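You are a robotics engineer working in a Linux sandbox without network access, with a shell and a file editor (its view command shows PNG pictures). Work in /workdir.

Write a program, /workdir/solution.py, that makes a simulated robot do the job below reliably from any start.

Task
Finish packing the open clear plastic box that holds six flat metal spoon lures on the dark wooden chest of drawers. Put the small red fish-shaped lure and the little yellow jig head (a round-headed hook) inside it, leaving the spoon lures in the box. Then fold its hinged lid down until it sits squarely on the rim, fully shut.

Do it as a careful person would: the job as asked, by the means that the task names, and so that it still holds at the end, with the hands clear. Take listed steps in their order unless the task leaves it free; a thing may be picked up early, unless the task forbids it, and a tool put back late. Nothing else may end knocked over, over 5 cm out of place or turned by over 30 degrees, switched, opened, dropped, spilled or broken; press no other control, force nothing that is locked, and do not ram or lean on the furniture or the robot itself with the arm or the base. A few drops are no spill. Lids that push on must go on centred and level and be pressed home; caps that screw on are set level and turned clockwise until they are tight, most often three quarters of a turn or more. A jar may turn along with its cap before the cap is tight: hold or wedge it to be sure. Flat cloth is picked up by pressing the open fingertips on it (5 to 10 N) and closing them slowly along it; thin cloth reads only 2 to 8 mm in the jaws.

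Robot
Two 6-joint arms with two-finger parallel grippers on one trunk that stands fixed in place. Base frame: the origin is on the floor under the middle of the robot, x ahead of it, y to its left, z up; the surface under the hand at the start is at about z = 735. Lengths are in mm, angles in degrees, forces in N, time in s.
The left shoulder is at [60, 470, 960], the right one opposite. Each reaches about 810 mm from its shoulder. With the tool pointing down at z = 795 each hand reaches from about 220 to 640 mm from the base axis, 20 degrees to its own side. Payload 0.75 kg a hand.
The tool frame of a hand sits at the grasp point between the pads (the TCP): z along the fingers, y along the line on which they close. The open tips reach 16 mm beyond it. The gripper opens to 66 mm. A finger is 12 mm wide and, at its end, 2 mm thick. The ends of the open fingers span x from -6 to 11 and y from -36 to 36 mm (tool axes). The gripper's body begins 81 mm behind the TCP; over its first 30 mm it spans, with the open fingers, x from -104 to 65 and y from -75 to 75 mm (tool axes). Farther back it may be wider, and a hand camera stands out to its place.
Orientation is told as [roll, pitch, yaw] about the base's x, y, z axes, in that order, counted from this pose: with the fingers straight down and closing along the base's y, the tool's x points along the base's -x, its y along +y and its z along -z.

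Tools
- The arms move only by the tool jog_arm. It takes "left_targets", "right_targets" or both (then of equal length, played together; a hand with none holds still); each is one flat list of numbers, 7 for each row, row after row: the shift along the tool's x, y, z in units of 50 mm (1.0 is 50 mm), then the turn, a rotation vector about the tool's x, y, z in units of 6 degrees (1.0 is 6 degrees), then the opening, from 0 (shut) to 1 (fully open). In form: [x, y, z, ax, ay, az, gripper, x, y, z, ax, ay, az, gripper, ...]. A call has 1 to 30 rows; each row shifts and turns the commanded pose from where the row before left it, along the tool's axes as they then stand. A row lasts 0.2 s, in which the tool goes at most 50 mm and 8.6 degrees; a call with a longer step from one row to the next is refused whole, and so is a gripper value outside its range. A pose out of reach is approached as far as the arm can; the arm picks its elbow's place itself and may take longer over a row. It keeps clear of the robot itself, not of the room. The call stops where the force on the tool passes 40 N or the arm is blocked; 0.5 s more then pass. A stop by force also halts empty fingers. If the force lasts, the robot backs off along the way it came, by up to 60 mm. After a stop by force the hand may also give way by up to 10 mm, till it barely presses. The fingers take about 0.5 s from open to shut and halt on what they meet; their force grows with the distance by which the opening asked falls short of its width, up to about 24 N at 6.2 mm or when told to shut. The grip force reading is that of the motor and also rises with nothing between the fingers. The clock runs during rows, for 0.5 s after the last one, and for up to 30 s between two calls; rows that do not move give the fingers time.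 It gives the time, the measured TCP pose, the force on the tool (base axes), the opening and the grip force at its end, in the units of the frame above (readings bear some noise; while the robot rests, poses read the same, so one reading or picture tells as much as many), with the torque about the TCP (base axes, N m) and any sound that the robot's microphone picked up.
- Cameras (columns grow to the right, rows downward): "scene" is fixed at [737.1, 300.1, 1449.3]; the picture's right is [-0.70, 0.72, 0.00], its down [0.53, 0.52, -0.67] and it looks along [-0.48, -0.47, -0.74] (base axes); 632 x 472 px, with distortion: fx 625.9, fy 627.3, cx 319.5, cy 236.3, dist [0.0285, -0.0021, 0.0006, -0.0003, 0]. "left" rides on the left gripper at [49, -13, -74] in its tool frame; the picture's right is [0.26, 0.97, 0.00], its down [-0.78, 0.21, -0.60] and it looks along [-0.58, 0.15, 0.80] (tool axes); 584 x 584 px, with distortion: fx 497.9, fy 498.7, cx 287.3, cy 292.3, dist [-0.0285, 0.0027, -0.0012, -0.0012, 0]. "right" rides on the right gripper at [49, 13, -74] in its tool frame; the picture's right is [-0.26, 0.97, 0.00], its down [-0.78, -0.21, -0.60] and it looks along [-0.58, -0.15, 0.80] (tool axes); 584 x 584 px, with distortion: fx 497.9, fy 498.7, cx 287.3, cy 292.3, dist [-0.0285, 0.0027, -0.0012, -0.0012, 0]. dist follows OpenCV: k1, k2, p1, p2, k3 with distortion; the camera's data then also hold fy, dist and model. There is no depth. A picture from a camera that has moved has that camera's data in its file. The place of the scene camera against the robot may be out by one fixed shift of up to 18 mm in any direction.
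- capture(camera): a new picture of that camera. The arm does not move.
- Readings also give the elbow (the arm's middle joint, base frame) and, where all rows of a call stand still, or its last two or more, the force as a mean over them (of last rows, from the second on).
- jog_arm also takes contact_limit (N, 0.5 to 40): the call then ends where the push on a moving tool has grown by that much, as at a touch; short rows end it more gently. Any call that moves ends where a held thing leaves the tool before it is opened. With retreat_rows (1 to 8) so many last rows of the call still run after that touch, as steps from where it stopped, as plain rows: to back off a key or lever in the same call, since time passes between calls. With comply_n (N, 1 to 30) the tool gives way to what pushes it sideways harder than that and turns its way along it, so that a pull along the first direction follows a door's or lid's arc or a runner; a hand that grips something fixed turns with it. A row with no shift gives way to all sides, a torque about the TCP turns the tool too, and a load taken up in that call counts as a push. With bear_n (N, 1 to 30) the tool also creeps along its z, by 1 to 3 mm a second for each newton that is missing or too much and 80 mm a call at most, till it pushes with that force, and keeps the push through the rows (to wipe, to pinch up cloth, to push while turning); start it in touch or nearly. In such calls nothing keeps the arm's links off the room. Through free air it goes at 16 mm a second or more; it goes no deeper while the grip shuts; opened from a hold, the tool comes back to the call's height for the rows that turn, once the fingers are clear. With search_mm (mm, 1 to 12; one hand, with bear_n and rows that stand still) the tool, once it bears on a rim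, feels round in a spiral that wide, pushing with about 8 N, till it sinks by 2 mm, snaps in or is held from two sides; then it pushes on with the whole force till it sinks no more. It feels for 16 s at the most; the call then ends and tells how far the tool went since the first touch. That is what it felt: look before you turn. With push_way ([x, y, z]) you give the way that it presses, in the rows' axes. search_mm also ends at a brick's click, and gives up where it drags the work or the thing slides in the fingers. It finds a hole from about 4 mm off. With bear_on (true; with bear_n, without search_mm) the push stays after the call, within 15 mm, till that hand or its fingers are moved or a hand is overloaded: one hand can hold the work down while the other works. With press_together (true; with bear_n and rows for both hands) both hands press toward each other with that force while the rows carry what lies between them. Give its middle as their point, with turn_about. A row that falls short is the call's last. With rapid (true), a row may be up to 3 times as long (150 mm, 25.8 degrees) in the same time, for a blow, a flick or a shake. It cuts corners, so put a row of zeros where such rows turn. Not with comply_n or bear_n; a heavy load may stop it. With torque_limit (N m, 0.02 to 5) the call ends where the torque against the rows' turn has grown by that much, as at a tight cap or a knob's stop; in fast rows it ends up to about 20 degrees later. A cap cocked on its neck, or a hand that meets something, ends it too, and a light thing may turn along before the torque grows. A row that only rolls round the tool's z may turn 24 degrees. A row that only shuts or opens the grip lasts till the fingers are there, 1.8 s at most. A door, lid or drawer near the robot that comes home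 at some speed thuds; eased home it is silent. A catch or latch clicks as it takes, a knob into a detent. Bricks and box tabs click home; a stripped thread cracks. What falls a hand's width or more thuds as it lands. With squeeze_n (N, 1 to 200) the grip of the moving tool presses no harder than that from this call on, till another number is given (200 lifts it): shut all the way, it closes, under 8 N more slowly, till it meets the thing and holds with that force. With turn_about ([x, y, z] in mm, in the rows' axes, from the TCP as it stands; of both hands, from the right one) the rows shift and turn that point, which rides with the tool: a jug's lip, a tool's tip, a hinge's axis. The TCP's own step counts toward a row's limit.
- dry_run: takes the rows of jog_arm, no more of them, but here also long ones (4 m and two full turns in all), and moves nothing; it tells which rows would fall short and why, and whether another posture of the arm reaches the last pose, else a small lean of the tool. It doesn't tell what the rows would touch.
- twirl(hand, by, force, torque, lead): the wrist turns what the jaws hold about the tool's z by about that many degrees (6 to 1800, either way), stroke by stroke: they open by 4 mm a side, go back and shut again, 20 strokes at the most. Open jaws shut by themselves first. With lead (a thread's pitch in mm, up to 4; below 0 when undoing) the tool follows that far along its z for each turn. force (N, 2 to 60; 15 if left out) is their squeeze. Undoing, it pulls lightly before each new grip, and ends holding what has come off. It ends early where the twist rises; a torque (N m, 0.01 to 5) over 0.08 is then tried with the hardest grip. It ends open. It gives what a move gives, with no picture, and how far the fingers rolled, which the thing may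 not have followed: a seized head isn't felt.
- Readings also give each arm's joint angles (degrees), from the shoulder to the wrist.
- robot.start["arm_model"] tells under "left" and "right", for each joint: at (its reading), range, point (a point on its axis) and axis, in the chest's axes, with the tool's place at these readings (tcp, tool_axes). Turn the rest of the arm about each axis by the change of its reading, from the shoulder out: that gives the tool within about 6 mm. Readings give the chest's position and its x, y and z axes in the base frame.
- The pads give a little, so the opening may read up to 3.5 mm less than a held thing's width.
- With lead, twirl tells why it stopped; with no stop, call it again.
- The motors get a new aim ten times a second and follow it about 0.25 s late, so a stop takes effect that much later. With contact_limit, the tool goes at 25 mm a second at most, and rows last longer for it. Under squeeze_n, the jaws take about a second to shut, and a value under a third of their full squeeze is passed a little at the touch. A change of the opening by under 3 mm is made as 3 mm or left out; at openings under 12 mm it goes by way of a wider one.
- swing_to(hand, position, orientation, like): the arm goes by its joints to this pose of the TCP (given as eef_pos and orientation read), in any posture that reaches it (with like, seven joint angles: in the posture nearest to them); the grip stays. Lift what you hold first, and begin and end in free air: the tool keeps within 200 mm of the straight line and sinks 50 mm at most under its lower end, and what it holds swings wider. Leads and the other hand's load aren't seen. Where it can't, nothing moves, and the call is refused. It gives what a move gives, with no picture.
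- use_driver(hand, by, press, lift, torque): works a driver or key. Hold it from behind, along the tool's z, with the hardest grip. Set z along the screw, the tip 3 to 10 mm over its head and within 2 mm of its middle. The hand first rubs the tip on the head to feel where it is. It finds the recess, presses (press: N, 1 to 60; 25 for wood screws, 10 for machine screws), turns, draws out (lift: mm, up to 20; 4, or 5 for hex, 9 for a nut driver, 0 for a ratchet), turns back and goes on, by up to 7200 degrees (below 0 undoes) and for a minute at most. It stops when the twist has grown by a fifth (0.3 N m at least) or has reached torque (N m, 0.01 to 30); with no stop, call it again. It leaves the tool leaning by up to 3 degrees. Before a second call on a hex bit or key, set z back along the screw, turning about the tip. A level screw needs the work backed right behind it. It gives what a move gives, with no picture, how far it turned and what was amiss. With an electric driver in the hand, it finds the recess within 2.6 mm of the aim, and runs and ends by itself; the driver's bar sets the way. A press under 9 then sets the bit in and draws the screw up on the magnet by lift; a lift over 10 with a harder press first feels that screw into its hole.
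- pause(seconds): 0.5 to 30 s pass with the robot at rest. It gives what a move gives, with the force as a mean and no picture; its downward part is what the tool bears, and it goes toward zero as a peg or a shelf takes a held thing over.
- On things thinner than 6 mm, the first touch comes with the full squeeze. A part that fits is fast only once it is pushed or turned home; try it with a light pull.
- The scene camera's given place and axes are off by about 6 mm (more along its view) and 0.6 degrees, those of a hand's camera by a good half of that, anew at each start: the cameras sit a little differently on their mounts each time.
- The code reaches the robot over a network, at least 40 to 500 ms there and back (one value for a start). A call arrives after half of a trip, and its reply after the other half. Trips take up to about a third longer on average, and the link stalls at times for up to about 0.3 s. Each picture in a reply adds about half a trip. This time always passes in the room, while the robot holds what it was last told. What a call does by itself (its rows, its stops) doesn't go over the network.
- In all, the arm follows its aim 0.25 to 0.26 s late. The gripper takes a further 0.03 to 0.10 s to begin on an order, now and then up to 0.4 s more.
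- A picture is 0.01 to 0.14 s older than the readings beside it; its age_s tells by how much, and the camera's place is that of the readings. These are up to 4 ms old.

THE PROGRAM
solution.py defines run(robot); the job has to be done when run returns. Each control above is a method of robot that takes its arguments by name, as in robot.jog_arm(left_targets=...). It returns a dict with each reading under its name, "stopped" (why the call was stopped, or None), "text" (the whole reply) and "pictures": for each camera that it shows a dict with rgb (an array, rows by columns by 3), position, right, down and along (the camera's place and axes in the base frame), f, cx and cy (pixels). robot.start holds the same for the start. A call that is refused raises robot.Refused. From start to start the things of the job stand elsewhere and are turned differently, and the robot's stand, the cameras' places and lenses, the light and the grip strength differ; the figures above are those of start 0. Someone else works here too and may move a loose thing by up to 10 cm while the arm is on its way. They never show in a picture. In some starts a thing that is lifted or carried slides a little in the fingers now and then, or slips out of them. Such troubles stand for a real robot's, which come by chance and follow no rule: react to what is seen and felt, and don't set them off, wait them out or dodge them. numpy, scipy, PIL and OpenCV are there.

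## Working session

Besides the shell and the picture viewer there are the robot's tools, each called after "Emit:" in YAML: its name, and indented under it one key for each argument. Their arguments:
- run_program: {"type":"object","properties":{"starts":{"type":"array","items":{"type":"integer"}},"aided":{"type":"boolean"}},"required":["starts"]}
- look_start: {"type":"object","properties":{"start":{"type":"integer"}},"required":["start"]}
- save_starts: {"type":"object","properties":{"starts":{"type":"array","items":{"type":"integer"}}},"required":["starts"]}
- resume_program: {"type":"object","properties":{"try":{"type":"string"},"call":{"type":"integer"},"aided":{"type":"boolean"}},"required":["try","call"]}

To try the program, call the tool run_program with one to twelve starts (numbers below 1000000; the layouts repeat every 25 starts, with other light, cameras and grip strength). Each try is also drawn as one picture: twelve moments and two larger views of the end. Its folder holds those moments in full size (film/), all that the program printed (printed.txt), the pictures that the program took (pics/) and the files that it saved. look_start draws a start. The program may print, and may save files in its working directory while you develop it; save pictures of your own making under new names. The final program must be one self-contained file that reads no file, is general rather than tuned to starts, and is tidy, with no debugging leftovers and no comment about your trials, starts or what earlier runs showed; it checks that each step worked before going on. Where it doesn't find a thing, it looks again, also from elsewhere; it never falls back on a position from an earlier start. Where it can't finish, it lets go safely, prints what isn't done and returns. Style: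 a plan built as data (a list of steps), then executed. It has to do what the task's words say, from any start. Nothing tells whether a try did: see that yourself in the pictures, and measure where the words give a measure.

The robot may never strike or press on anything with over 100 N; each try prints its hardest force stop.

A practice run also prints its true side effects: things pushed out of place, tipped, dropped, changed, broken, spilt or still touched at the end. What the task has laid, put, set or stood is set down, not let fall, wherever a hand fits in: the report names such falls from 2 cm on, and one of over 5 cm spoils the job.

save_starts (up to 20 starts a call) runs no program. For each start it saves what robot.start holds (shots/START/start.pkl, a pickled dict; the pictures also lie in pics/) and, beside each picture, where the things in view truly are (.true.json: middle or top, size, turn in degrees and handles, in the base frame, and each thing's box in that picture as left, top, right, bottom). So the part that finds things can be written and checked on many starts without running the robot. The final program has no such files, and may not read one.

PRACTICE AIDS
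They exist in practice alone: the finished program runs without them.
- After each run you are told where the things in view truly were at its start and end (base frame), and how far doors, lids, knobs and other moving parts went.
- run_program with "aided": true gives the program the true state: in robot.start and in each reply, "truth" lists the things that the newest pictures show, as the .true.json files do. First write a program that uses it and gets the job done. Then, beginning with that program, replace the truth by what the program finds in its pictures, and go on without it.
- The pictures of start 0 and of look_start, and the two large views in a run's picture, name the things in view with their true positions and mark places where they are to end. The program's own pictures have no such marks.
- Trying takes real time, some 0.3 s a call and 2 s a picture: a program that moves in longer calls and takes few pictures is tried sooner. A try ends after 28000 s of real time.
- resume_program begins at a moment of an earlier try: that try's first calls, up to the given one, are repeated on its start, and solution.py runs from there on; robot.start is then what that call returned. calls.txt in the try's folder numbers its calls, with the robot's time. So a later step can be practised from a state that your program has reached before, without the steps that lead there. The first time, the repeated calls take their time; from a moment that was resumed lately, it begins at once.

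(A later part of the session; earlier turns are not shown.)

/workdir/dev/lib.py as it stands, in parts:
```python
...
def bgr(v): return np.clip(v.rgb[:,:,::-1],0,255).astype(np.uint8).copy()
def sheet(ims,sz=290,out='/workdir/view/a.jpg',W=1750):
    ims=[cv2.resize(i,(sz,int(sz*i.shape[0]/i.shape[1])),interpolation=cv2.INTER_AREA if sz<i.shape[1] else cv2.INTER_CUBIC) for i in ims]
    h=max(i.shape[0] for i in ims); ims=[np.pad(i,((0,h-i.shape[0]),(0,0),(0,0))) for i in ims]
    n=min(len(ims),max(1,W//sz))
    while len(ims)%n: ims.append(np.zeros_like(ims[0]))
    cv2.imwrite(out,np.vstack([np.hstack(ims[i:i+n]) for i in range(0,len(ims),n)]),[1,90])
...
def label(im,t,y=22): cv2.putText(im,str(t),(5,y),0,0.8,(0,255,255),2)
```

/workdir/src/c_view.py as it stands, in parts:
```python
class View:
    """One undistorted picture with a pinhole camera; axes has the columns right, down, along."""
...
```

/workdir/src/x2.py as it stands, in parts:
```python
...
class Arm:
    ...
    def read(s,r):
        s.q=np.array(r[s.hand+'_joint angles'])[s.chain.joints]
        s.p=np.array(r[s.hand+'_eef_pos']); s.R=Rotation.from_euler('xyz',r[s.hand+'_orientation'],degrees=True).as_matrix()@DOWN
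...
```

Emit:
run_program:
  starts: [1,2,6,8,10,17]
  aided: true

```text
start 1: the program ran to its end; ended at 67 s after 65 calls; force stops 0; side effects: none; picture: runs/005_start1/film.png
truly, at the start (base frame, mm): red crankbait middle [361.0, 60.0, 744.0], turned 19.0 degrees; clear lure box top [385.0, -90.0, 738.0], turned -80.0 degrees; yellow jig head middle [313.0, -225.0, 744.0], turned -109.0 degrees; clear lure box lid middle [461.0, -77.0, 853.0], turned to 100.0 degrees (shut 0.0, open 110.0); silver spoon lure middle [343.0, -57.0, 741.0], turned -79.0 degrees; silver spoon lure middle [378.0, -50.0, 741.0], turned -81.0 degrees; clear lure box middle [385.0, -90.0, 760.0], turned -80.0 degrees; silver spoon lure middle [413.0, -44.0, 741.0], turned -83.0 degrees; split shot tin lid middle [510.0, 65.0, 761.0], turned 0.0 degrees; line counter middle [380.0, -270.0, 754.0], turned 20.0 degrees; gold spoon lure middle [358.0, -136.0, 741.0], turned -80.0 degrees; gold spoon lure middle [392.0, -129.0, 741.0], turned -77.0 degrees; camping lantern power button middle [561.0, 23.0, 791.0], slid to -0.0 (shut 0.0, open 3.0); split shot tin middle [510.0, 65.0, 750.0], turned 0.0 degrees; gold spoon lure middle [426.0, -123.0, 741.0], turned -81.0 degrees; fishing magazine middle [370.0, -305.0, 737.0], turned -3.0 degrees
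truly, at the end (base frame, mm): red crankbait middle [361.0, 60.0, 744.0], turned 19.0 degrees; clear lure box top [385.0, -90.0, 738.0], turned -80.0 degrees; yellow jig head middle [313.0, -225.0, 744.0], turned -109.0 degrees; clear lure box lid middle [461.0, -77.0, 853.0], turned to 100.0 degrees (shut 0.0, open 110.0); silver spoon lure middle [343.0, -57.0, 741.0], turned -79.0 degrees; clear lure box middle [385.0, -90.0, 760.0], turned -80.0 degrees; silver spoon lure middle [378.0, -50.0, 741.0], turned -81.0 degrees; gold spoon lure middle [358.0, -136.0, 741.0], turned -80.0 degrees; gold spoon lure middle [392.0, -129.0, 741.0], turned -77.0 degrees; silver spoon lure middle [413.0, -44.0, 741.0], turned -83.0 degrees; gold spoon lure middle [426.0, -123.0, 741.0], turned -81.0 degrees; line counter middle [380.0, -270.0, 754.0], turned 20.0 degrees; fishing magazine middle [370.0, -305.0, 737.0], turned -3.0 degrees; split shot tin lid middle [510.0, 65.0, 761.0], turned 0.0 degrees; split shot tin middle [510.0, 65.0, 750.0], turned 0.0 degrees; yellow cap middle [351.0, -512.0, 774.0], turned -62.0 degrees
truly, parts that move: clear lure box lid turns from 0 (shut) to 110 (open) degrees: 100 at the start, 100 to 100 on the way, 100 at the end; camping lantern power button slides from 0 (shut) to 3 (open) mm: -0 at the start, -0 to -0 on the way, -0 at the end; top chest drawer slides from 0 (shut) to 285 (open) mm: 0 at the start, 0 to 0 on the way, 0 at the end
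left  [ 300.  250. 1000.] [-0.4  1.8 -0.4] [ 0.28 -0.77  0.16 -0.37 -0.21  0.16] None
right  [ 300. -200. 1050.] [-1.4  0.3 -2.3] [-0.27  0.71  0.44  0.11 -0.64 -0.05] None
right  [ 277. -109. 1005.] [ 0.9  1.3 -3.5] [-0.34  0.26 -0.09  0.54  0.1  -0.46] None
right  [ 258. -173.  985.] [ 1.2 -2.2  0.4] [-0.03 -1.07  0.46  0.42 -0.51 -0.25] None
right  [237. -55. 985.] [ 0.2  0.5 -4.5] [ 0.03  0.16  0.09  0.35 -0.4  -0.05] None
right  [ 287. -107.  935.] [ 0.8 -1.7 -2.7] [ 0.05 -1.45  0.44  0.24 -0.32 -0.28] None
right  [ 296. -106.  895.] [-2.  -0.2 -5. ] [-0.43  0.33  0.61  0.24 -0.47 -0.76] None
right  [ 318. -112.  855.] [-0.3 -1.  -1.1] [ 0.14 -1.26  0.59 -0.04 -0.58  0.14] None
right  [ 277. -109. 1005.] [ 0.4 -0.2 -0.2] [-0.24 -1.34 -0.39  0.44  0.1  -0.46] None
right  [ 293. -225.  974.] [-1.1 -1.3 -0.6] [-0.03 -0.81  0.04 -0.06 -0.06  0.14] None
right  [ 313. -225.  884.] [-1.1 -0.8 -4.4] [ 0.13  0.57  0.34 -0.26 -0.08  0.38] None
right  [ 313. -225.  824.] [-2.8 -1.9 -4. ] [ 0.13  0.75  0.11 -0.38  0.05  0.35] None
right  [ 313. -225.  794.] [-2.7 -2.2 -3.8] [ 0.13  0.62  0.23 -0.39 -0.14  0.48] None
right  [ 293. -225.  994.] [-0.2 -0.1  1.7] [-0.23 -0.89 -0.47  0.14  0.24 -0.26] None
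right  [ 300. -350. 1000.] [-2.  -0.6  0.8] [-0.02 -0.44  0.08 -0.28  0.53 -0.24] None
left  [ 300.  200. 1050.] [-1.3  1.5 -2. ] [ 0.05  1.08  0.36 -0.48 -0.22  0.35] None
left  [321.  60. 984.] [-0.2  0.3 -2.6] [-0.12  0.83 -0.61  0.04  0.15 -0.04] None
left  [361.  60. 884.] [-1.8 -0.1 -4.9] [-0.22  0.63  0.34 -0.05 -0.21 -0.06] None
left  [361.  60. 824.] [-2.   0.4 -3.2] [-0.22  0.69  0.52 -0.25 -0.45 -0.26] None
left  [361.  60. 789.] [-1.5  0.  -3.3] [-0.22  0.54  0.84 -0.25 -0.73 -0.27] None
left  [321.  60. 984.] [ 0.5  1.4 -4.1] [ 0.34 -1.28 -1.19 -0.15  0.62  0.46] None
left  [256. -52. 985.] [-0.5 -0.3 -4.4] [-0.03  0.77 -0.69  0.03 -0.28 -0.45] None
left  [ 247. -114.  965.] [-0.3  0.2 -4.9] [-0.03  0.66 -0.61  0.17 -0.4   0.06] None
left  [278. -58. 905.] [-0.8  1.5 -6.9] [-0.28 -1.74  0.41  0.6  -0.59 -0.92] None
left  [301. -74. 865.] [-0.2  3.2 -4.9] [-0.1   0.81  0.29  0.01 -0.72  0.07] None

start 2: the program ran to its end; ended at 70 s after 65 calls; force stops 0; side effects: none; picture: runs/005_start2/film.png
truly, at the start (base frame, mm): red crankbait middle [444.0, 76.0, 744.0], turned -44.0 degrees; clear lure box top [485.0, -90.0, 738.0], turned -80.0 degrees; yellow jig head middle [408.0, -345.0, 744.0], turned 49.0 degrees; clear lure box lid middle [561.0, -77.0, 853.0], turned to 100.0 degrees (shut 0.0, open 110.0); line counter middle [480.0, -270.0, 754.0], turned 20.0 degrees; fishing magazine middle [470.0, -305.0, 737.0], turned -3.0 degrees; gold spoon lure middle [458.0, -136.0, 741.0], turned -80.0 degrees; gold spoon lure middle [492.0, -129.0, 741.0], turned -77.0 degrees; clear lure box middle [485.0, -90.0, 760.0], turned -80.0 degrees; lip balm middle [523.0, -344.0, 747.0], turned -114.0 degrees; silver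 spoon lure middle [443.0, -57.0, 741.0], turned -79.0 degrees; gold spoon lure middle [526.0, -123.0, 741.0], turned -81.0 degrees; silver spoon lure middle [478.0, -50.0, 741.0], turned -81.0 degrees; yellow cap middle [451.0, -512.0, 774.0], turned -62.0 degrees; silver spoon lure middle [513.0, -44.0, 741.0], turned -83.0 degrees; split shot tin lid middle [610.0, 65.0, 761.0], turned 0.0 degrees
truly, at the end (base frame, mm): red crankbait middle [513.0, 48.0, 744.0], turned -45.0 degrees; clear lure box top [485.0, -90.0, 738.0], turned -80.0 degrees; yellow jig head middle [408.0, -345.0, 744.0], turned 49.0 degrees; clear lure box lid middle [561.0, -77.0, 853.0], turned to 100.0 degrees (shut 0.0, open 110.0); silver spoon lure middle [443.0, -57.0, 741.0], turned -79.0 degrees; clear lure box middle [485.0, -90.0, 760.0], turned -80.0 degrees; gold spoon lure middle [458.0, -136.0, 741.0], turned -80.0 degrees; silver spoon lure middle [478.0, -50.0, 741.0], turned -81.0 degrees; gold spoon lure middle [492.0, -129.0, 741.0], turned -77.0 degrees; silver spoon lure middle [513.0, -44.0, 741.0], turned -83.0 degrees; gold spoon lure middle [526.0, -123.0, 741.0], turned -81.0 degrees; line counter middle [480.0, -270.0, 754.0], turned 20.0 degrees; fishing magazine middle [470.0, -305.0, 737.0], turned -3.0 degrees; split shot tin lid middle [610.0, 65.0, 761.0], turned 0.0 degrees; split shot tin middle [610.0, 65.0, 750.0], turned 0.0 degrees; camping lantern power button middle [661.0, 23.0, 791.0], slid to -0.0 (shut 0.0, open 3.0)
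truly, parts that move: clear lure box lid turns from 0 (shut) to 110 (open) degrees: 100 at the start, 100 to 100 on the way, 100 at the end; camping lantern power button slides from 0 (shut) to 3 (open) mm: -0 at the start, -0 to -0 on the way, -0 at the end; top chest drawer slides from 0 (shut) to 285 (open) mm: 0 at the start, 0 to 0 on the way, 0 at the end
left  [ 300.  250. 1000.] [-1.2  0.8  1.2] [-0.14 -0.52  0.14 -0.27 -0.13 -0.06] None
right  [ 300. -200. 1050.] [-0.1 -0.3 -3.6] [-0.04  0.57  0.2   0.3   0.08 -0.31] None
right  [ 377. -109. 1005.] [-0.2 -1.5 -6.6] [-0.1   0.87 -1.49  0.33  0.9   0.09] None
right  [ 358. -173.  985.] [-0.9  0.1 -3.7] [-0.33 -1.47  0.33  0.31 -0.27 -0.54] None
right  [337. -55. 985.] [-0.6  0.3 -6.2] [ 0.01  0.31 -0.4   0.24 -0.03  0.04] None
right  [ 387. -107.  935.] [-0.5  0.1 -6.5] [-0.24 -1.96  0.7   0.33 -0.55 -0.45] None
right  [ 396. -106.  895.] [-0.9 -2.2 -5.5] [-0.15  0.64  0.21  0.33 -0.37 -0.37] None
right  [ 418. -112.  855.] [-1.2 -2.  -5.9] [ 0.2  -1.76  0.49 -0.27 -0.53  0.61] None
right  [ 377. -109. 1005.] [-1.9 -0.1 -7. ] [-0.14  0.98 -1.79  0.43  1.1  -0.41] None
right  [ 388. -345.  974.] [ 0.2 -1.2 -1.1] [ 0.13 -1.25  0.43 -0.08 -0.19  0.31] None
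right  [ 408. -345.  884.] [-1.2  0.4 -3.7] [ 0.14  0.57  0.49 -0.36 -0.21  0.35] None
right  [ 408. -345.  824.] [-1.1  0.5 -4.4] [ 0.14  0.27  0.84 -0.58 -0.44  0.78] None
right  [ 408. -345.  794.] [-2.5 -0.3 -3. ] [ 0.14  0.67  0.55 -0.62 -0.51  0.84] None
right  [ 388. -345.  994.] [ 0.   0.3 -2.1] [-0.07 -1.3  -0.77 -0.08  0.46 -0.19] None
right  [ 300. -350. 1000.] [-0.4 -0.1  1.1] [ 0.19 -0.91  0.48 -0.08  0.32  0.12] None
left  [ 300.  200. 1050.] [-1.   0.7 -2.8] [-0.14  0.82  0.24  0.01  0.08 -0.23] None
left  [404.  76. 984.] [-0.3  0.3 -4.5] [-0.17  0.8  -0.91  0.13  0.5  -0.08] None
left  [444.  76. 884.] [-0.3 -0.8 -5. ] [-0.01  0.56 -0.63 -0.36  0.14  0.46] None
left  [444.  76. 824.] [-2.4  1.2 -6.4] [ 0.15  0.68 -0.08 -0.55  0.07  0.26] None
left  [444.  76. 789.] [-2.1  1.1 -4.4] [ 0.15  0.73  0.37 -0.55 -0.33  0.25] None
left  [404.  76. 984.] [ 1.8  1.1 -5.2] [ 0.39 -1.81 -0.39 -0.26  0.07  0.21] None
left  [356. -52. 985.] [ 0.1 -0.3 -5.7] [ 0.14 -0.18  0.96 -0.02 -0.6  -0.09] None
left  [ 347. -114.  965.] [  0.1   0.1 -11.3] [ 0.1   0.28  0.3  -0.03 -0.19  0.23] None
left  [378. -58. 905.] [-0.2  0.8 -9.5] [-0.16 -2.06  0.64  0.26 -0.39 -0.37] None
left  [401. -74. 865.] [-2.   1.1 -6.3] [-0.26  0.63  0.32  0.41 -0.35 -0.65] None

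start 6: the program crashed; ended at 64 s after 60 calls; force stops 0; side effects: none; picture: runs/005_start6/film.png
truly, at the start (base frame, mm): red crankbait middle [352.0, 18.0, 744.0], turned 41.0 degrees; clear lure box top [435.0, -140.0, 738.0], turned -80.0 degrees; yellow jig head middle [365.0, -331.0, 744.0], turned 168.0 degrees; clear lure box lid middle [511.0, -127.0, 853.0], turned to 100.0 degrees (shut 0.0, open 110.0); silver spoon lure middle [393.0, -107.0, 741.0], turned -79.0 degrees; silver spoon lure middle [428.0, -100.0, 741.0], turned -81.0 degrees; clear lure box middle [435.0, -140.0, 760.0], turned -80.0 degrees; line counter middle [430.0, -320.0, 754.0], turned 20.0 degrees; silver spoon lure middle [463.0, -94.0, 741.0], turned -83.0 degrees; gold spoon lure middle [408.0, -186.0, 741.0], turned -80.0 degrees; gold spoon lure middle [442.0, -179.0, 741.0], turned -77.0 degrees; fishing magazine middle [420.0, -355.0, 737.0], turned -3.0 degrees; split shot tin lid middle [560.0, 15.0, 761.0], turned 0.0 degrees; gold spoon lure middle [476.0, -173.0, 741.0], turned -81.0 degrees; lip balm middle [473.0, -394.0, 747.0], turned -114.0 degrees; split shot tin middle [560.0, 15.0, 750.0], turned 0.0 degrees
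truly, at the end (base frame, mm): red crankbait middle [352.0, 18.0, 744.0], turned 41.0 degrees; clear lure box top [435.0, -140.0, 738.0], turned -80.0 degrees; yellow jig head middle [365.0, -331.0, 744.0], turned 168.0 degrees; clear lure box lid middle [511.0, -127.0, 853.0], turned to 100.0 degrees (shut 0.0, open 110.0); silver spoon lure middle [393.0, -107.0, 741.0], turned -79.0 degrees; line counter middle [430.0, -320.0, 754.0], turned 20.0 degrees; silver spoon lure middle [428.0, -100.0, 741.0], turned -81.0 degrees; fishing magazine middle [420.0, -355.0, 737.0], turned -3.0 degrees; clear lure box middle [435.0, -140.0, 760.0], turned -80.0 degrees; silver spoon lure middle [463.0, -94.0, 741.0], turned -83.0 degrees; lip balm middle [473.0, -394.0, 747.0], turned -114.0 degrees; gold spoon lure middle [408.0, -186.0, 741.0], turned -80.0 degrees; split shot tin lid middle [560.0, 15.0, 761.0], turned 0.0 degrees; yellow cap middle [401.0, -562.0, 774.0], turned -62.0 degrees; gold spoon lure middle [442.0, -179.0, 741.0], turned -77.0 degrees; split shot tin middle [560.0, 15.0, 750.0], turned 0.0 degrees
truly, parts that move: clear lure box lid turns from 0 (shut) to 110 (open) degrees: 100 at the start, 100 to 100 on the way, 100 at the end; camping lantern power button slides from 0 (shut) to 3 (open) mm: -0 at the start, -0 to -0 on the way, -0 at the end; top chest drawer slides from 0 (shut) to 285 (open) mm: 0 at the start, 0 to 0 on the way, 0 at the end
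0.46 -0.11 -0.34  0.04] None
right  [ 327. -159. 1005.] [ 0.6  0.  -3.5] [-0.05  0.6  -0.42  0.12  0.29 -0.17] None
right  [ 308. -223.  985.] [-1.3 -0.2 -2.9] [-0.24 -1.29  0.21  0.11 -0.13 -0.35] None
right  [ 287. -105.  985.] [ 0.6 -0.7 -4.2] [ 0.27  0.6  -0.67  0.14  0.23  0.29] None
right  [ 337. -157.  935.] [-1.1 -0.7 -4.8] [-0.22  0.57  0.46  0.22 -0.35 -0.24] None
right  [ 346. -156.  895.] [-2.3 -2.  -5.8] [-0.16  0.62  0.06  0.02 -0.1   0.01] None
right  [ 368. -162.  855.] [-1.7 -2.4 -7.2] [ 0.27  0.33  0.46 -0.5  -0.38  0.4 ] None
right  [ 327. -159. 1005.] [ 0.5 -1.2 -4.7] [ 0.11 -1.3  -1.12  0.42  0.79 -0.17] None
right  [ 345. -331.  974.] [-1.5  0.8 -2.4] [-0.24 -1.39  0.32 -0.29 -0.25  0.05] None
right  [ 365. -331.  884.] [-2.8  0.5 -5.1] [-0.05  0.48  0.25 -0.32 -0.11  0.3 ] None
right  [ 365. -331.  824.] [-3.1  0.3 -3.5] [-0.21  0.71  0.37 -0.78 -0.17  0.59] None
right  [ 365. -331.  794.] [-2.1  0.2 -2.5] [-0.01  0.68  0.72 -1.15 -0.68  1.24] None
right  [ 345. -331.  994.] [-0.5 -0.3  0.2] [-0.04 -1.02 -0.62 -0.09  0.22  0.05] None
right  [ 300. -350. 1000.] [-0.2 -0.8 -0.4] [ 0.39 -1.02  0.33 -0.29  0.38  0.51] None
left  [ 300.  200. 1050.] [-1.4  1.8 -2.1] [-0.01  1.34  0.07 -0.2   0.16  0.04] None
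left  [312.  18. 984.] [ 0.1 -0.2 -2.2] [-0.17  0.92 -0.73  0.15  0.48  0.02] None
left  [352.  18. 884.] [ 0.1  0.9 -3.9] [ 0.01  0.55  0.74 -0.15 -0.54  0.39] None
left  [352.  18. 824.] [-1.8  1.2 -4.2] [ 0.17  0.71  0.46 -0.44 -0.42  0.28] None
left  [352.  18. 789.] [-2.2  0.6 -3.9] [ 0.07  0.69  0.6  -0.44 -0.45  0.27] None
left  [312.  18. 984.] [ 0.9  0.2 -3.8] [ 0.3  -1.49 -0.51 -0.15  0.25  0.32] None
unreachable [ 306.40417898 -101.74931614  985.        ]
unreachable [ 297.12691458 -164.31074487  965.        ]
Traceback (most recent call last):
  File "solution.py", line 146, in run
    L.go(pos,ax); L.shot(tag='box')
    ~~~~^^^^^^^^
  File "solution.py", line 108, in go
    r=s.robot.jog_arm(**{s.hand+'_targets':[float(v) for row in rows[i:i+30] for v in row]})
Refused: row 1 steps farther than a row can; nothing moved

start 8: the program ran to its end; ended at 71 s after 65 calls; force stops 0; side effects: none; picture: runs/005_start8/film.png
truly, at the start (base frame, mm): red crankbait middle [422.0, 65.0, 744.0], turned 133.0 degrees; clear lure box top [435.0, -90.0, 738.0], turned -80.0 degrees; yellow jig head middle [354.0, -297.0, 744.0], turned -94.0 degrees; clear lure box lid middle [511.0, -77.0, 853.0], turned to 100.0 degrees (shut 0.0, open 110.0); line counter middle [430.0, -270.0, 754.0], turned 20.0 degrees; lip balm middle [473.0, -344.0, 747.0], turned -114.0 degrees; yellow cap middle [401.0, -512.0, 774.0], turned -62.0 degrees; fishing magazine middle [420.0, -305.0, 737.0], turned -3.0 degrees; silver spoon lure middle [393.0, -57.0, 741.0], turned -79.0 degrees; knots book middle [643.0, -480.0, 797.0], turned 84.0 degrees; red owl figurine middle [650.0, -350.0, 782.0], turned -55.0 degrees; silver spoon lure middle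 [428.0, -50.0, 741.0], turned -81.0 degrees; pond life book middle [639.0, -480.0, 776.0], turned 88.0 degrees; turkey feather middle [765.0, -423.0, 889.0], turned 130.0 degrees; gold spoon lure middle [408.0, -136.0, 741.0], turned -80.0 degrees; clear lure box middle [435.0, -90.0, 760.0], turned -80.0 degrees
truly, at the end (base frame, mm): red crankbait middle [422.0, 65.0, 744.0], turned 133.0 degrees; clear lure box top [435.0, -90.0, 738.0], turned -80.0 degrees; yellow jig head middle [387.0, -371.0, 744.0], turned -115.0 degrees; clear lure box lid middle [511.0, -77.0, 853.0], turned to 100.0 degrees (shut 0.0, open 110.0); silver spoon lure middle [393.0, -57.0, 741.0], turned -79.0 degrees; clear lure box middle [435.0, -90.0, 760.0], turned -80.0 degrees; silver spoon lure middle [428.0, -50.0, 741.0], turned -81.0 degrees; gold spoon lure middle [408.0, -136.0, 741.0], turned -80.0 degrees; gold spoon lure middle [442.0, -129.0, 741.0], turned -77.0 degrees; silver spoon lure middle [463.0, -44.0, 741.0], turned -83.0 degrees; gold spoon lure middle [476.0, -123.0, 741.0], turned -81.0 degrees; line counter middle [430.0, -270.0, 754.0], turned 20.0 degrees; split shot tin lid middle [560.0, 65.0, 761.0], turned 0.0 degrees; split shot tin middle [560.0, 65.0, 750.0], turned 0.0 degrees; fishing magazine middle [420.0, -305.0, 737.0], turned -3.0 degrees; camping lantern power button middle [611.0, 23.0, 791.0], slid to -0.0 (shut 0.0, open 3.0)
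truly, parts that move: clear lure box lid turns from 0 (shut) to 110 (open) degrees: 100 at the start, 100 to 100 on the way, 100 at the end; camping lantern power button slides from 0 (shut) to 3 (open) mm: -0 at the start, -0 to -0 on the way, -0 at the end; top chest drawer slides from 0 (shut) to 285 (open) mm: 0 at the start, 0 to 0 on the way, 0 at the end
left  [ 300.  250. 1000.] [-0.1  0.8 -0.4] [ 0.09 -1.12  0.43 -0.17 -0.33  0.06] None
right  [ 300. -200. 1050.] [-1.1 -0.4 -5. ] [-0.23  0.54  0.01  0.31  0.1  -0.23] None
right  [ 327. -109. 1005.] [-0.2 -0.6 -5. ] [-0.4   0.54 -0.69  0.73  0.14 -0.31] None
right  [ 308. -173.  985.] [ 0.2 -0.3 -2.1] [-0.38 -1.36  0.48  0.71 -0.22 -0.9 ] None
right  [287. -55. 985.] [ 0.7 -1.  -6.8] [-0.04  0.51 -1.03  0.74  0.59  0.28] None
right  [ 337. -107.  935.] [-0.7 -0.6 -5.3] [-0.47 -1.67  0.34  0.83 -0.17 -0.69] None
right  [ 346. -106.  895.] [ 0.5 -1.3 -5.9] [-0.2   0.29  0.75  0.63 -0.45 -0.53] None
right  [ 368. -112.  855.] [ 0.6 -2.3 -5. ] [ 0.07 -1.91  0.71  0.78 -0.63 -0.24] None
right  [ 327. -109. 1005.] [ 0.6 -0.7 -3.3] [-0.3  -1.55 -0.59  0.63  0.24 -0.31] None
right  [ 334. -297.  974.] [0.4 0.7 0.5] [-0.28 -1.23  0.77  0.32 -0.45 -0.29] None
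right  [ 354. -297.  884.] [ 0.7 -0.8 -3. ] [ 0.3   0.45  0.67 -0.11 -0.29  0.43] None
right  [ 354. -297.  824.] [ 0.  -1.8 -2.6] [ 0.3   0.65  0.54  0.09 -0.27  0.32] None
right  [ 354. -297.  794.] [-0.3 -2.  -2.7] [ 0.3   0.67  0.58  0.1  -0.33  0.31] None
right  [ 334. -297.  994.] [-0.3 -0.3  1.3] [-0.38 -0.94 -0.56  0.42  0.19 -0.49] None
right  [ 300. -350. 1000.] [-0.6 -0.6  1.4] [-0.18 -0.52  0.29  0.32  0.53 -0.29] None
left  [ 300.  200. 1050.] [-1.1  0.8 -1.8] [-0.02  1.04  0.22  0.01  0.09 -0.32] None
left  [382.  65. 984.] [-0.8  0.2 -2.8] [-0.11  0.91 -0.75  0.03  0.42 -0.34] None
left  [422.  65. 884.] [-1.4 -0.8 -3.2] [-0.22  0.71 -0.53 -0.26 -0.23  0.15] None
left  [422.  65. 824.] [-1.6  0.6 -4.8] [-0.02  0.54  0.66 -0.46 -0.34  0.14] None
left  [422.  65. 789.] [-2.6  0.5 -5.2] [ 0.14  0.56  0.45 -0.46 -0.26  0.14] None
left  [382.  65. 984.] [-0.2  0.2 -6. ] [ 0.24 -1.71 -0.62 -0.46  0.29  0.16] None
left  [306. -52. 985.] [-0.5 -1.6 -2.9] [ 0.01  0.27  0.32  0.12 -0.79 -0.23] None
left  [ 297. -114.  965.] [ -0.6   1.2 -10.7] [ 0.07  0.19  0.44 -0.01 -0.62  0.29] None
left  [328. -58. 905.] [-0.7  1.4 -9.4] [-0.16 -2.01  0.5   0.04 -0.41 -0.05] None
left  [351. -74. 865.] [-0.9  2.5 -5.2] [-0.18  0.89  0.2   0.55 -0.45 -0.26] None

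start 10: the program ran to its end; ended at 65 s after 65 calls; force stops 0; side effects: none; picture: runs/005_start10/film.png
truly, at the start (base frame, mm): red crankbait middle [448.0, 108.0, 744.0], turned 87.0 degrees; clear lure box top [435.0, -90.0, 738.0], turned -80.0 degrees; yellow jig head middle [376.0, -353.0, 744.0], turned -64.0 degrees; clear lure box lid middle [511.0, -77.0, 853.0], turned to 100.0 degrees (shut 0.0, open 110.0); silver spoon lure middle [393.0, -57.0, 741.0], turned -79.0 degrees; silver spoon lure middle [428.0, -50.0, 741.0], turned -81.0 degrees; gold spoon lure middle [408.0, -136.0, 741.0], turned -80.0 degrees; clear lure box middle [435.0, -90.0, 760.0], turned -80.0 degrees; line counter middle [430.0, -270.0, 754.0], turned 20.0 degrees; silver spoon lure middle [463.0, -44.0, 741.0], turned -83.0 degrees; gold spoon lure middle [442.0, -129.0, 741.0], turned -77.0 degrees; fishing magazine middle [420.0, -305.0, 737.0], turned -3.0 degrees; gold spoon lure middle [476.0, -123.0, 741.0], turned -81.0 degrees; split shot tin lid middle [560.0, 65.0, 761.0], turned 0.0 degrees; lip balm middle [473.0, -344.0, 747.0], turned -114.0 degrees; split shot tin middle [560.0, 65.0, 750.0], turned 0.0 degrees
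truly, at the end (base frame, mm): clear lure box top [435.0, -90.0, 738.0], turned -80.0 degrees; yellow jig head middle [376.0, -353.0, 744.0], turned -64.0 degrees; clear lure box lid middle [511.0, -77.0, 853.0], turned to 100.0 degrees (shut 0.0, open 110.0); silver spoon lure middle [393.0, -57.0, 741.0], turned -79.0 degrees; clear lure box middle [435.0, -90.0, 760.0], turned -80.0 degrees; silver spoon lure middle [428.0, -50.0, 741.0], turned -81.0 degrees; gold spoon lure middle [408.0, -136.0, 741.0], turned -80.0 degrees; gold spoon lure middle [442.0, -129.0, 741.0], turned -77.0 degrees; silver spoon lure middle [463.0, -44.0, 741.0], turned -83.0 degrees; gold spoon lure middle [476.0, -123.0, 741.0], turned -81.0 degrees; line counter middle [430.0, -270.0, 754.0], turned 20.0 degrees; split shot tin lid middle [560.0, 65.0, 761.0], turned 0.0 degrees; fishing magazine middle [420.0, -305.0, 737.0], turned -3.0 degrees; camping lantern power button middle [611.0, 23.0, 791.0], slid to -0.0 (shut 0.0, open 3.0); yellow cap middle [401.0, -512.0, 774.0], turned -62.0 degrees; top chest drawer middle [500.0, -207.0, 622.0], slid to 0.0 (shut 0.0, open 285.0)
truly, parts that move: clear lure box lid turns from 0 (shut) to 110 (open) degrees: 100 at the start, 100 to 100 on the way, 100 at the end; camping lantern power button slides from 0 (shut) to 3 (open) mm: -0 at the start, -0 to -0 on the way, -0 at the end; top chest drawer slides from 0 (shut) to 285 (open) mm: 0 at the start, 0 to 0 on the way, 0 at the end
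left  [ 300.  250. 1000.] [-1.9  1.5  2.3] [-0.01 -0.48  0.27 -0.27 -0.5  -0.04] None
right  [ 300. -200. 1050.] [-1.8  0.   0.3] [-0.25 -0.84  0.26  0.09 -0.26 -0.19] None
right  [ 327. -109. 1005.] [ 1.7  0.3 -5.2] [-0.01  0.57 -0.68  0.13  0.7   0.16] None
right  [ 308. -173.  985.] [-0.4  0.8 -4.6] [-0.19 -1.55  0.21 -0.08  0.14 -0.22] None
right  [287. -55. 985.] [ 1.   0.3 -3.7] [ 0.14  0.53 -0.42  0.05  0.26 -0.05] None
right  [ 337. -107.  935.] [-0.3 -0.7 -5.2] [-0.18 -1.45  0.14  0.14  0.1  -0.41] None
right  [ 346. -106.  895.] [-0.2 -0.2 -4.5] [-0.11  0.42  0.75  0.04 -0.48 -0.35] None
right  [ 368. -112.  855.] [-0.4 -1.2 -5.2] [ 0.26 -1.68  0.52 -0.32 -0.28  0.25] None
right  [ 327. -109. 1005.] [-1.9  0.4 -2.3] [-0.05 -1.13 -0.78  0.13  0.4  -0.04] None
right  [ 356. -353.  974.] [-1.7  1.3  0.2] [-0.08 -0.73  0.16 -0.58 -0.12  0.09] None
right  [ 376. -353.  884.] [-2.2  1.2 -3.2] [ 0.06  0.76  0.3  -0.96 -0.12  0.58] None
right  [ 376. -353.  824.] [-1.2  1.7 -3. ] [-0.1   0.7   0.62 -1.19 -0.2   0.88] None
right  [ 376. -353.  794.] [-1.5  1.6 -2. ] [-0.2   0.76  0.67 -1.26 -0.33  0.8 ] None
right  [ 356. -353.  994.] [0.8 0.3 1.9] [ 0.32 -0.96 -0.28 -0.68  0.24  0.49] None
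right  [ 300. -350. 1000.] [-2.4 -2.  -0.2] [ 0.67 -0.58  0.01 -0.58  0.17  0.78] None
left  [ 300.  200. 1050.] [-0.8  2.3 -2.5] [ 0.15  1.39 -0.16 -0.22  0.52 -0.07] None
left  [408. 108. 984.] [ 1.6  1.8 -3.9] [ 0.2   0.8  -0.84 -0.07  0.42  0.38] None
left  [448. 108. 884.] [-1.3 -0.8 -4.7] [-0.21  0.54 -0.42 -0.36 -0.36  0.35] None
left  [448. 108. 824.] [-0.3  2.7 -5.2] [ 0.29  0.68  0.32 -0.66 -0.33  0.44] None
left  [448. 108. 789.] [-2.5  0.9 -6.7] [ 0.15  0.43  0.42 -0.46 -0.29  0.44] None
left  [408. 108. 984.] [ 0.6  1.1 -5.5] [ 0.46 -1.5  -0.94 -0.56  0.5   0.47] None
left  [306. -52. 985.] [ 0.6  0.8 -5.9] [ 0.2   0.92 -1.29 -0.08  0.67 -0.23] None
left  [ 297. -114.  965.] [ 0.3 -0.7 -2.8] [ 0.15  0.86 -0.62 -0.   -0.14  0.19] None
left  [328. -58. 905.] [ 0.3  0.9 -6.7] [-0.07 -1.76  0.79  0.14 -0.56 -0.35] None
left  [351. -74. 865.] [ 0.3  1.  -6.3] [-0.1   0.46  0.67 -0.04 -0.49 -0.17] None

start 17: the program ran to its end; ended at 82 s after 65 calls; force stops 0; side effects: none; picture: runs/005_start17/film.png
truly, at the start (base frame, mm): red crankbait middle [377.0, 83.0, 744.0], turned -54.0 degrees; clear lure box top [435.0, -90.0, 738.0], turned -80.0 degrees; yellow jig head middle [362.0, -238.0, 744.0], turned -172.0 degrees; clear lure box lid middle [511.0, -77.0, 853.0], turned to 100.0 degrees (shut 0.0, open 110.0); silver spoon lure middle [393.0, -57.0, 741.0], turned -79.0 degrees; silver spoon lure middle [428.0, -50.0, 741.0], turned -81.0 degrees; clear lure box middle [435.0, -90.0, 760.0], turned -80.0 degrees; silver spoon lure middle [463.0, -44.0, 741.0], turned -83.0 degrees; split shot tin lid middle [560.0, 65.0, 761.0], turned 0.0 degrees; gold spoon lure middle [408.0, -136.0, 741.0], turned -80.0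 degrees; gold spoon lure middle [442.0, -129.0, 741.0], turned -77.0 degrees; line counter middle [430.0, -270.0, 754.0], turned 20.0 degrees; gold spoon lure middle [476.0, -123.0, 741.0], turned -81.0 degrees; camping lantern power button middle [611.0, 23.0, 791.0], slid to -0.0 (shut 0.0, open 3.0); split shot tin middle [560.0, 65.0, 750.0], turned 0.0 degrees; fishing magazine middle [420.0, -305.0, 737.0], turned -3.0 degrees
truly, at the end (base frame, mm): red crankbait middle [377.0, 83.0, 744.0], turned -54.0 degrees; clear lure box top [435.0, -90.0, 738.0], turned -80.0 degrees; yellow jig head middle [362.0, -238.0, 744.0], turned -172.0 degrees; clear lure box lid middle [511.0, -77.0, 853.0], turned to 100.0 degrees (shut 0.0, open 110.0); silver spoon lure middle [393.0, -57.0, 741.0], turned -79.0 degrees; clear lure box middle [435.0, -90.0, 760.0], turned -80.0 degrees; gold spoon lure middle [408.0, -136.0, 741.0], turned -80.0 degrees; silver spoon lure middle [428.0, -50.0, 741.0], turned -81.0 degrees; gold spoon lure middle [442.0, -129.0, 741.0], turned -77.0 degrees; silver spoon lure middle [463.0, -44.0, 741.0], turned -83.0 degrees; gold spoon lure middle [476.0, -123.0, 741.0], turned -81.0 degrees; line counter middle [430.0, -270.0, 754.0], turned 20.0 degrees; fishing magazine middle [420.0, -305.0, 737.0], turned -3.0 degrees; split shot tin lid middle [560.0, 65.0, 761.0], turned 0.0 degrees; split shot tin middle [560.0, 65.0, 750.0], turned 0.0 degrees; camping lantern power button middle [611.0, 23.0, 791.0], slid to -0.0 (shut 0.0, open 3.0)
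truly, parts that move: clear lure box lid turns from 0 (shut) to 110 (open) degrees: 100 at the start, 100 to 100 on the way, 100 at the end; camping lantern power button slides from 0 (shut) to 3 (open) mm: -0 at the start, -0 to -0 on the way, -0 at the end; top chest drawer slides from 0 (shut) to 285 (open) mm: 0 at the start, 0 to 0 on the way, 0 at the end
left  [ 300.  250. 1000.] [-1.4  0.1  0. ] [-0.13 -0.7   0.12 -0.27  0.06 -0.05] None
right  [ 300. -200. 1050.] [-1.3 -1.  -3.4] [-0.25  0.75  0.21  0.11 -0.13 -0.33] None
right  [ 327. -109. 1005.] [ 0.7  0.2 -4. ] [-0.29  0.66 -0.62  0.63  0.34 -0.41] None
right  [ 308. -173.  985.] [-0.9 -0.2 -3. ] [-0.37 -1.26  0.17  0.32 -0.02 -0.4 ] None
right  [287. -55. 985.] [ 0.5  0.4 -2.9] [-0.04  0.33  0.13  0.44 -0.4  -0.02] None
right  [ 337. -107.  935.] [-0.5 -1.2 -6.7] [-0.26 -1.66  0.02  0.53  0.13 -0.29] None
right  [ 346. -106.  895.] [-1.4 -1.7 -3.5] [-0.3   0.7   0.43  0.43 -0.54 -0.33] None
right  [ 368. -112.  855.] [-1.4 -2.6 -5.5] [ 0.17 -1.5   0.1   0.09 -0.14 -0.04] None
right  [ 327. -109. 1005.] [-2.1  0.5 -2.3] [-0.33 -1.24 -0.82  0.53  0.34 -0.41] None
right  [ 342. -238.  974.] [ 1.2  0.6 -1.4] [-0.19 -1.59  0.86  0.23 -0.37 -0.11] None
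right  [ 362. -238.  884.] [ 0.4 -0.5 -3. ] [ 0.23  0.66  0.47 -0.13 -0.03  0.46] None
right  [ 362. -238.  824.] [-0.5  0.4 -3.5] [ 0.13  0.44  0.75 -0.29 -0.34  0.37] None
right  [ 362. -238.  794.] [-1.4 -0.3 -2.9] [ 0.13  0.69  0.63 -0.26 -0.32  0.52] None
right  [ 342. -238.  994.] [0.3 0.4 1.1] [-0.09 -1.1  -0.34  0.03  0.13 -0.11] None
right  [ 300. -350. 1000.] [-1.2 -0.6 -0.3] [ 0.24 -0.81  0.19 -0.38  0.42  0.42] None
left  [ 300.  200. 1050.] [-2.2  0.8 -1.8] [-0.25  1.16  0.09  0.02  0.08 -0.43] None
left  [337.  83. 984.] [ 0.1  0.  -0.8] [-0.24  1.05 -0.72  0.44  0.44 -0.25] None
left  [377.  83. 884.] [-1.4  0.6 -1.3] [-0.17  1.    0.5  -0.05 -0.64  0.21] None
left  [377.  83. 824.] [-1.1  1.7 -2.2] [-0.07  0.92  0.36 -0.25 -0.54  0.1 ] None
left  [377.  83. 789.] [-0.8  1.5 -1.7] [-0.07  1.06  0.36 -0.34 -0.36  0.09] None
left  [337.  83. 984.] [ 1.7 -1.2 -3.1] [ 0.22 -1.86 -0.01 -0.15  0.12  0.25] None
left  [306. -52. 985.] [ 0.7 -0.3 -1.1] [ 0.19  0.59  0.18  0.02 -0.18 -0.33] None
left  [ 297. -114.  965.] [ 1.6 -1.5 -1.5] [ 0.25  0.42  0.38 -0.1  -0.6   0.18] None
left  [328. -58. 905.] [-0.3  2.2 -7.9] [-0.18 -1.69  0.17  0.36 -0.3  -0.65] None
left  [351. -74. 865.] [-0.8  2.2 -5. ] [-0.2   0.92  0.06  0.48 -0.24 -0.78] None
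```

```bash
cd /workdir; cat >> dev/lib.py <<'E'
def shots(run): return [e for e in pickle.load(open(f'/workdir/runs/{run}/log.pkl','rb')) if e['kind']=='shot']
def tr(e,name):
    L=e['truth']['things'] if isinstance(e['truth'],dict) else e['truth']
    L=[t for t in L if t['name']==name and 'centre' in t]
    return L[0] if L else None
RUNS=['005_start%d'%i for i in (1,2,6,8,10,17)]
E
cat > dev/t3.py <<'E'
exec(open('dev/lib.py').read())
for r in RUNS:
    S=shots(r)
    print(r,[(i,e['tag'],(tr(e,'red crankbait') or {}).get('centre'),(tr(e,'yellow jig head') or {}).get('centre')) for i,e in enumerate(S) if i in (5,11,12,13,14,15,22,23,24,25,26)] if r in('005_start2','005_start8','005_start10') else '')
S=shots('005_start10'); ims=[]
for e in [S[i] for i in (4,1,3,21,18,20)]:
    im=bgr(View(e['pic'])); im=(255*(im/255.)**.6).astype(np.uint8); label(im,e['open']); ims.append(im)
sheet(ims,583)
E
python3 dev/t3.py
```

```text
005_start1 
005_start2 [(5, 'box', [444.0, 76.0, 744.0], [408.0, -345.0, 744.0]), (11, 'box', [444.0, 76.0, 744.0], [408.0, -345.0, 744.0]), (12, 'jig', [444.0, 76.0, 744.0], [408.0, -345.0, 744.0]), (13, 'jig', [444.0, 76.0, 744.0], [408.0, -345.0, 744.0]), (14, 'jig', [444.0, 76.0, 744.0], [408.0, -345.0, 744.0]), (15, 'jig', [444.0, 76.0, 744.0], [408.0, -345.0, 744.0]), (22, 'red', [444.0, 76.0, 744.0], [408.0, -345.0, 744.0]), (23, 'red', [444.0, 76.0, 744.0], [408.0, -345.0, 744.0]), (24, 'red', [497.0, 54.0, 744.0], [408.0, -345.0, 744.0]), (25, 'red', [513.0, 48.0, 744.0], [408.0, -345.0, 744.0]), (26, 'box', [513.0, 48.0, 744.0], [408.0, -345.0, 744.0])]
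005_start6 
005_start8 [(5, 'box', [422.0, 65.0, 744.0], [354.0, -297.0, 744.0]), (11, 'box', [422.0, 65.0, 744.0], [354.0, -297.0, 744.0]), (12, 'jig', [422.0, 65.0, 744.0], [354.0, -297.0, 744.0]), (13, 'jig', [422.0, 65.0, 744.0], [354.0, -297.0, 744.0]), (14, 'jig', [422.0, 65.0, 744.0], [354.0, -297.0, 744.0]), (15, 'jig', [422.0, 65.0, 744.0], [387.0, -371.0, 744.0]), (22, 'red', [422.0, 65.0, 744.0], [387.0, -371.0, 744.0]), (23, 'red', [422.0, 65.0, 744.0], [387.0, -371.0, 744.0]), (24, 'red', [422.0, 65.0, 744.0], [387.0, -371.0, 744.0]), (25, 'red', [422.0, 65.0, 744.0], [387.0, -371.0, 744.0]), (26, 'box', [422.0, 65.0, 744.0], [387.0, -371.0, 744.0])]
005_start10 [(5, 'box', [448.0, 108.0, 744.0], [376.0, -353.0, 744.0]), (11, 'box', [448.0, 108.0, 744.0], [376.0, -353.0, 744.0]), (12, 'jig', [448.0, 108.0, 744.0], [376.0, -353.0, 744.0]), (13, 'jig', [448.0, 108.0, 744.0], [376.0, -353.0, 744.0]), (14, 'jig', [448.0, 108.0, 744.0], [376.0, -353.0, 744.0]), (15, 'jig', [448.0, 108.0, 744.0], [376.0, -353.0, 744.0]), (22, 'red', [448.0, 108.0, 744.0], [376.0, -353.0, 744.0]), (23, 'red', [448.0, 108.0, 744.0], [376.0, -353.0, 744.0]), (24, 'red', [448.0, 108.0, 744.0], [376.0, -353.0, 744.0]), (25, 'red', [448.0, 108.0, 744.0], [376.0, -353.0, 744.0]), (26, 'box', [448.0, 108.0, 744.0], [376.0, -353.0, 744.0])]
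005_start17 
```

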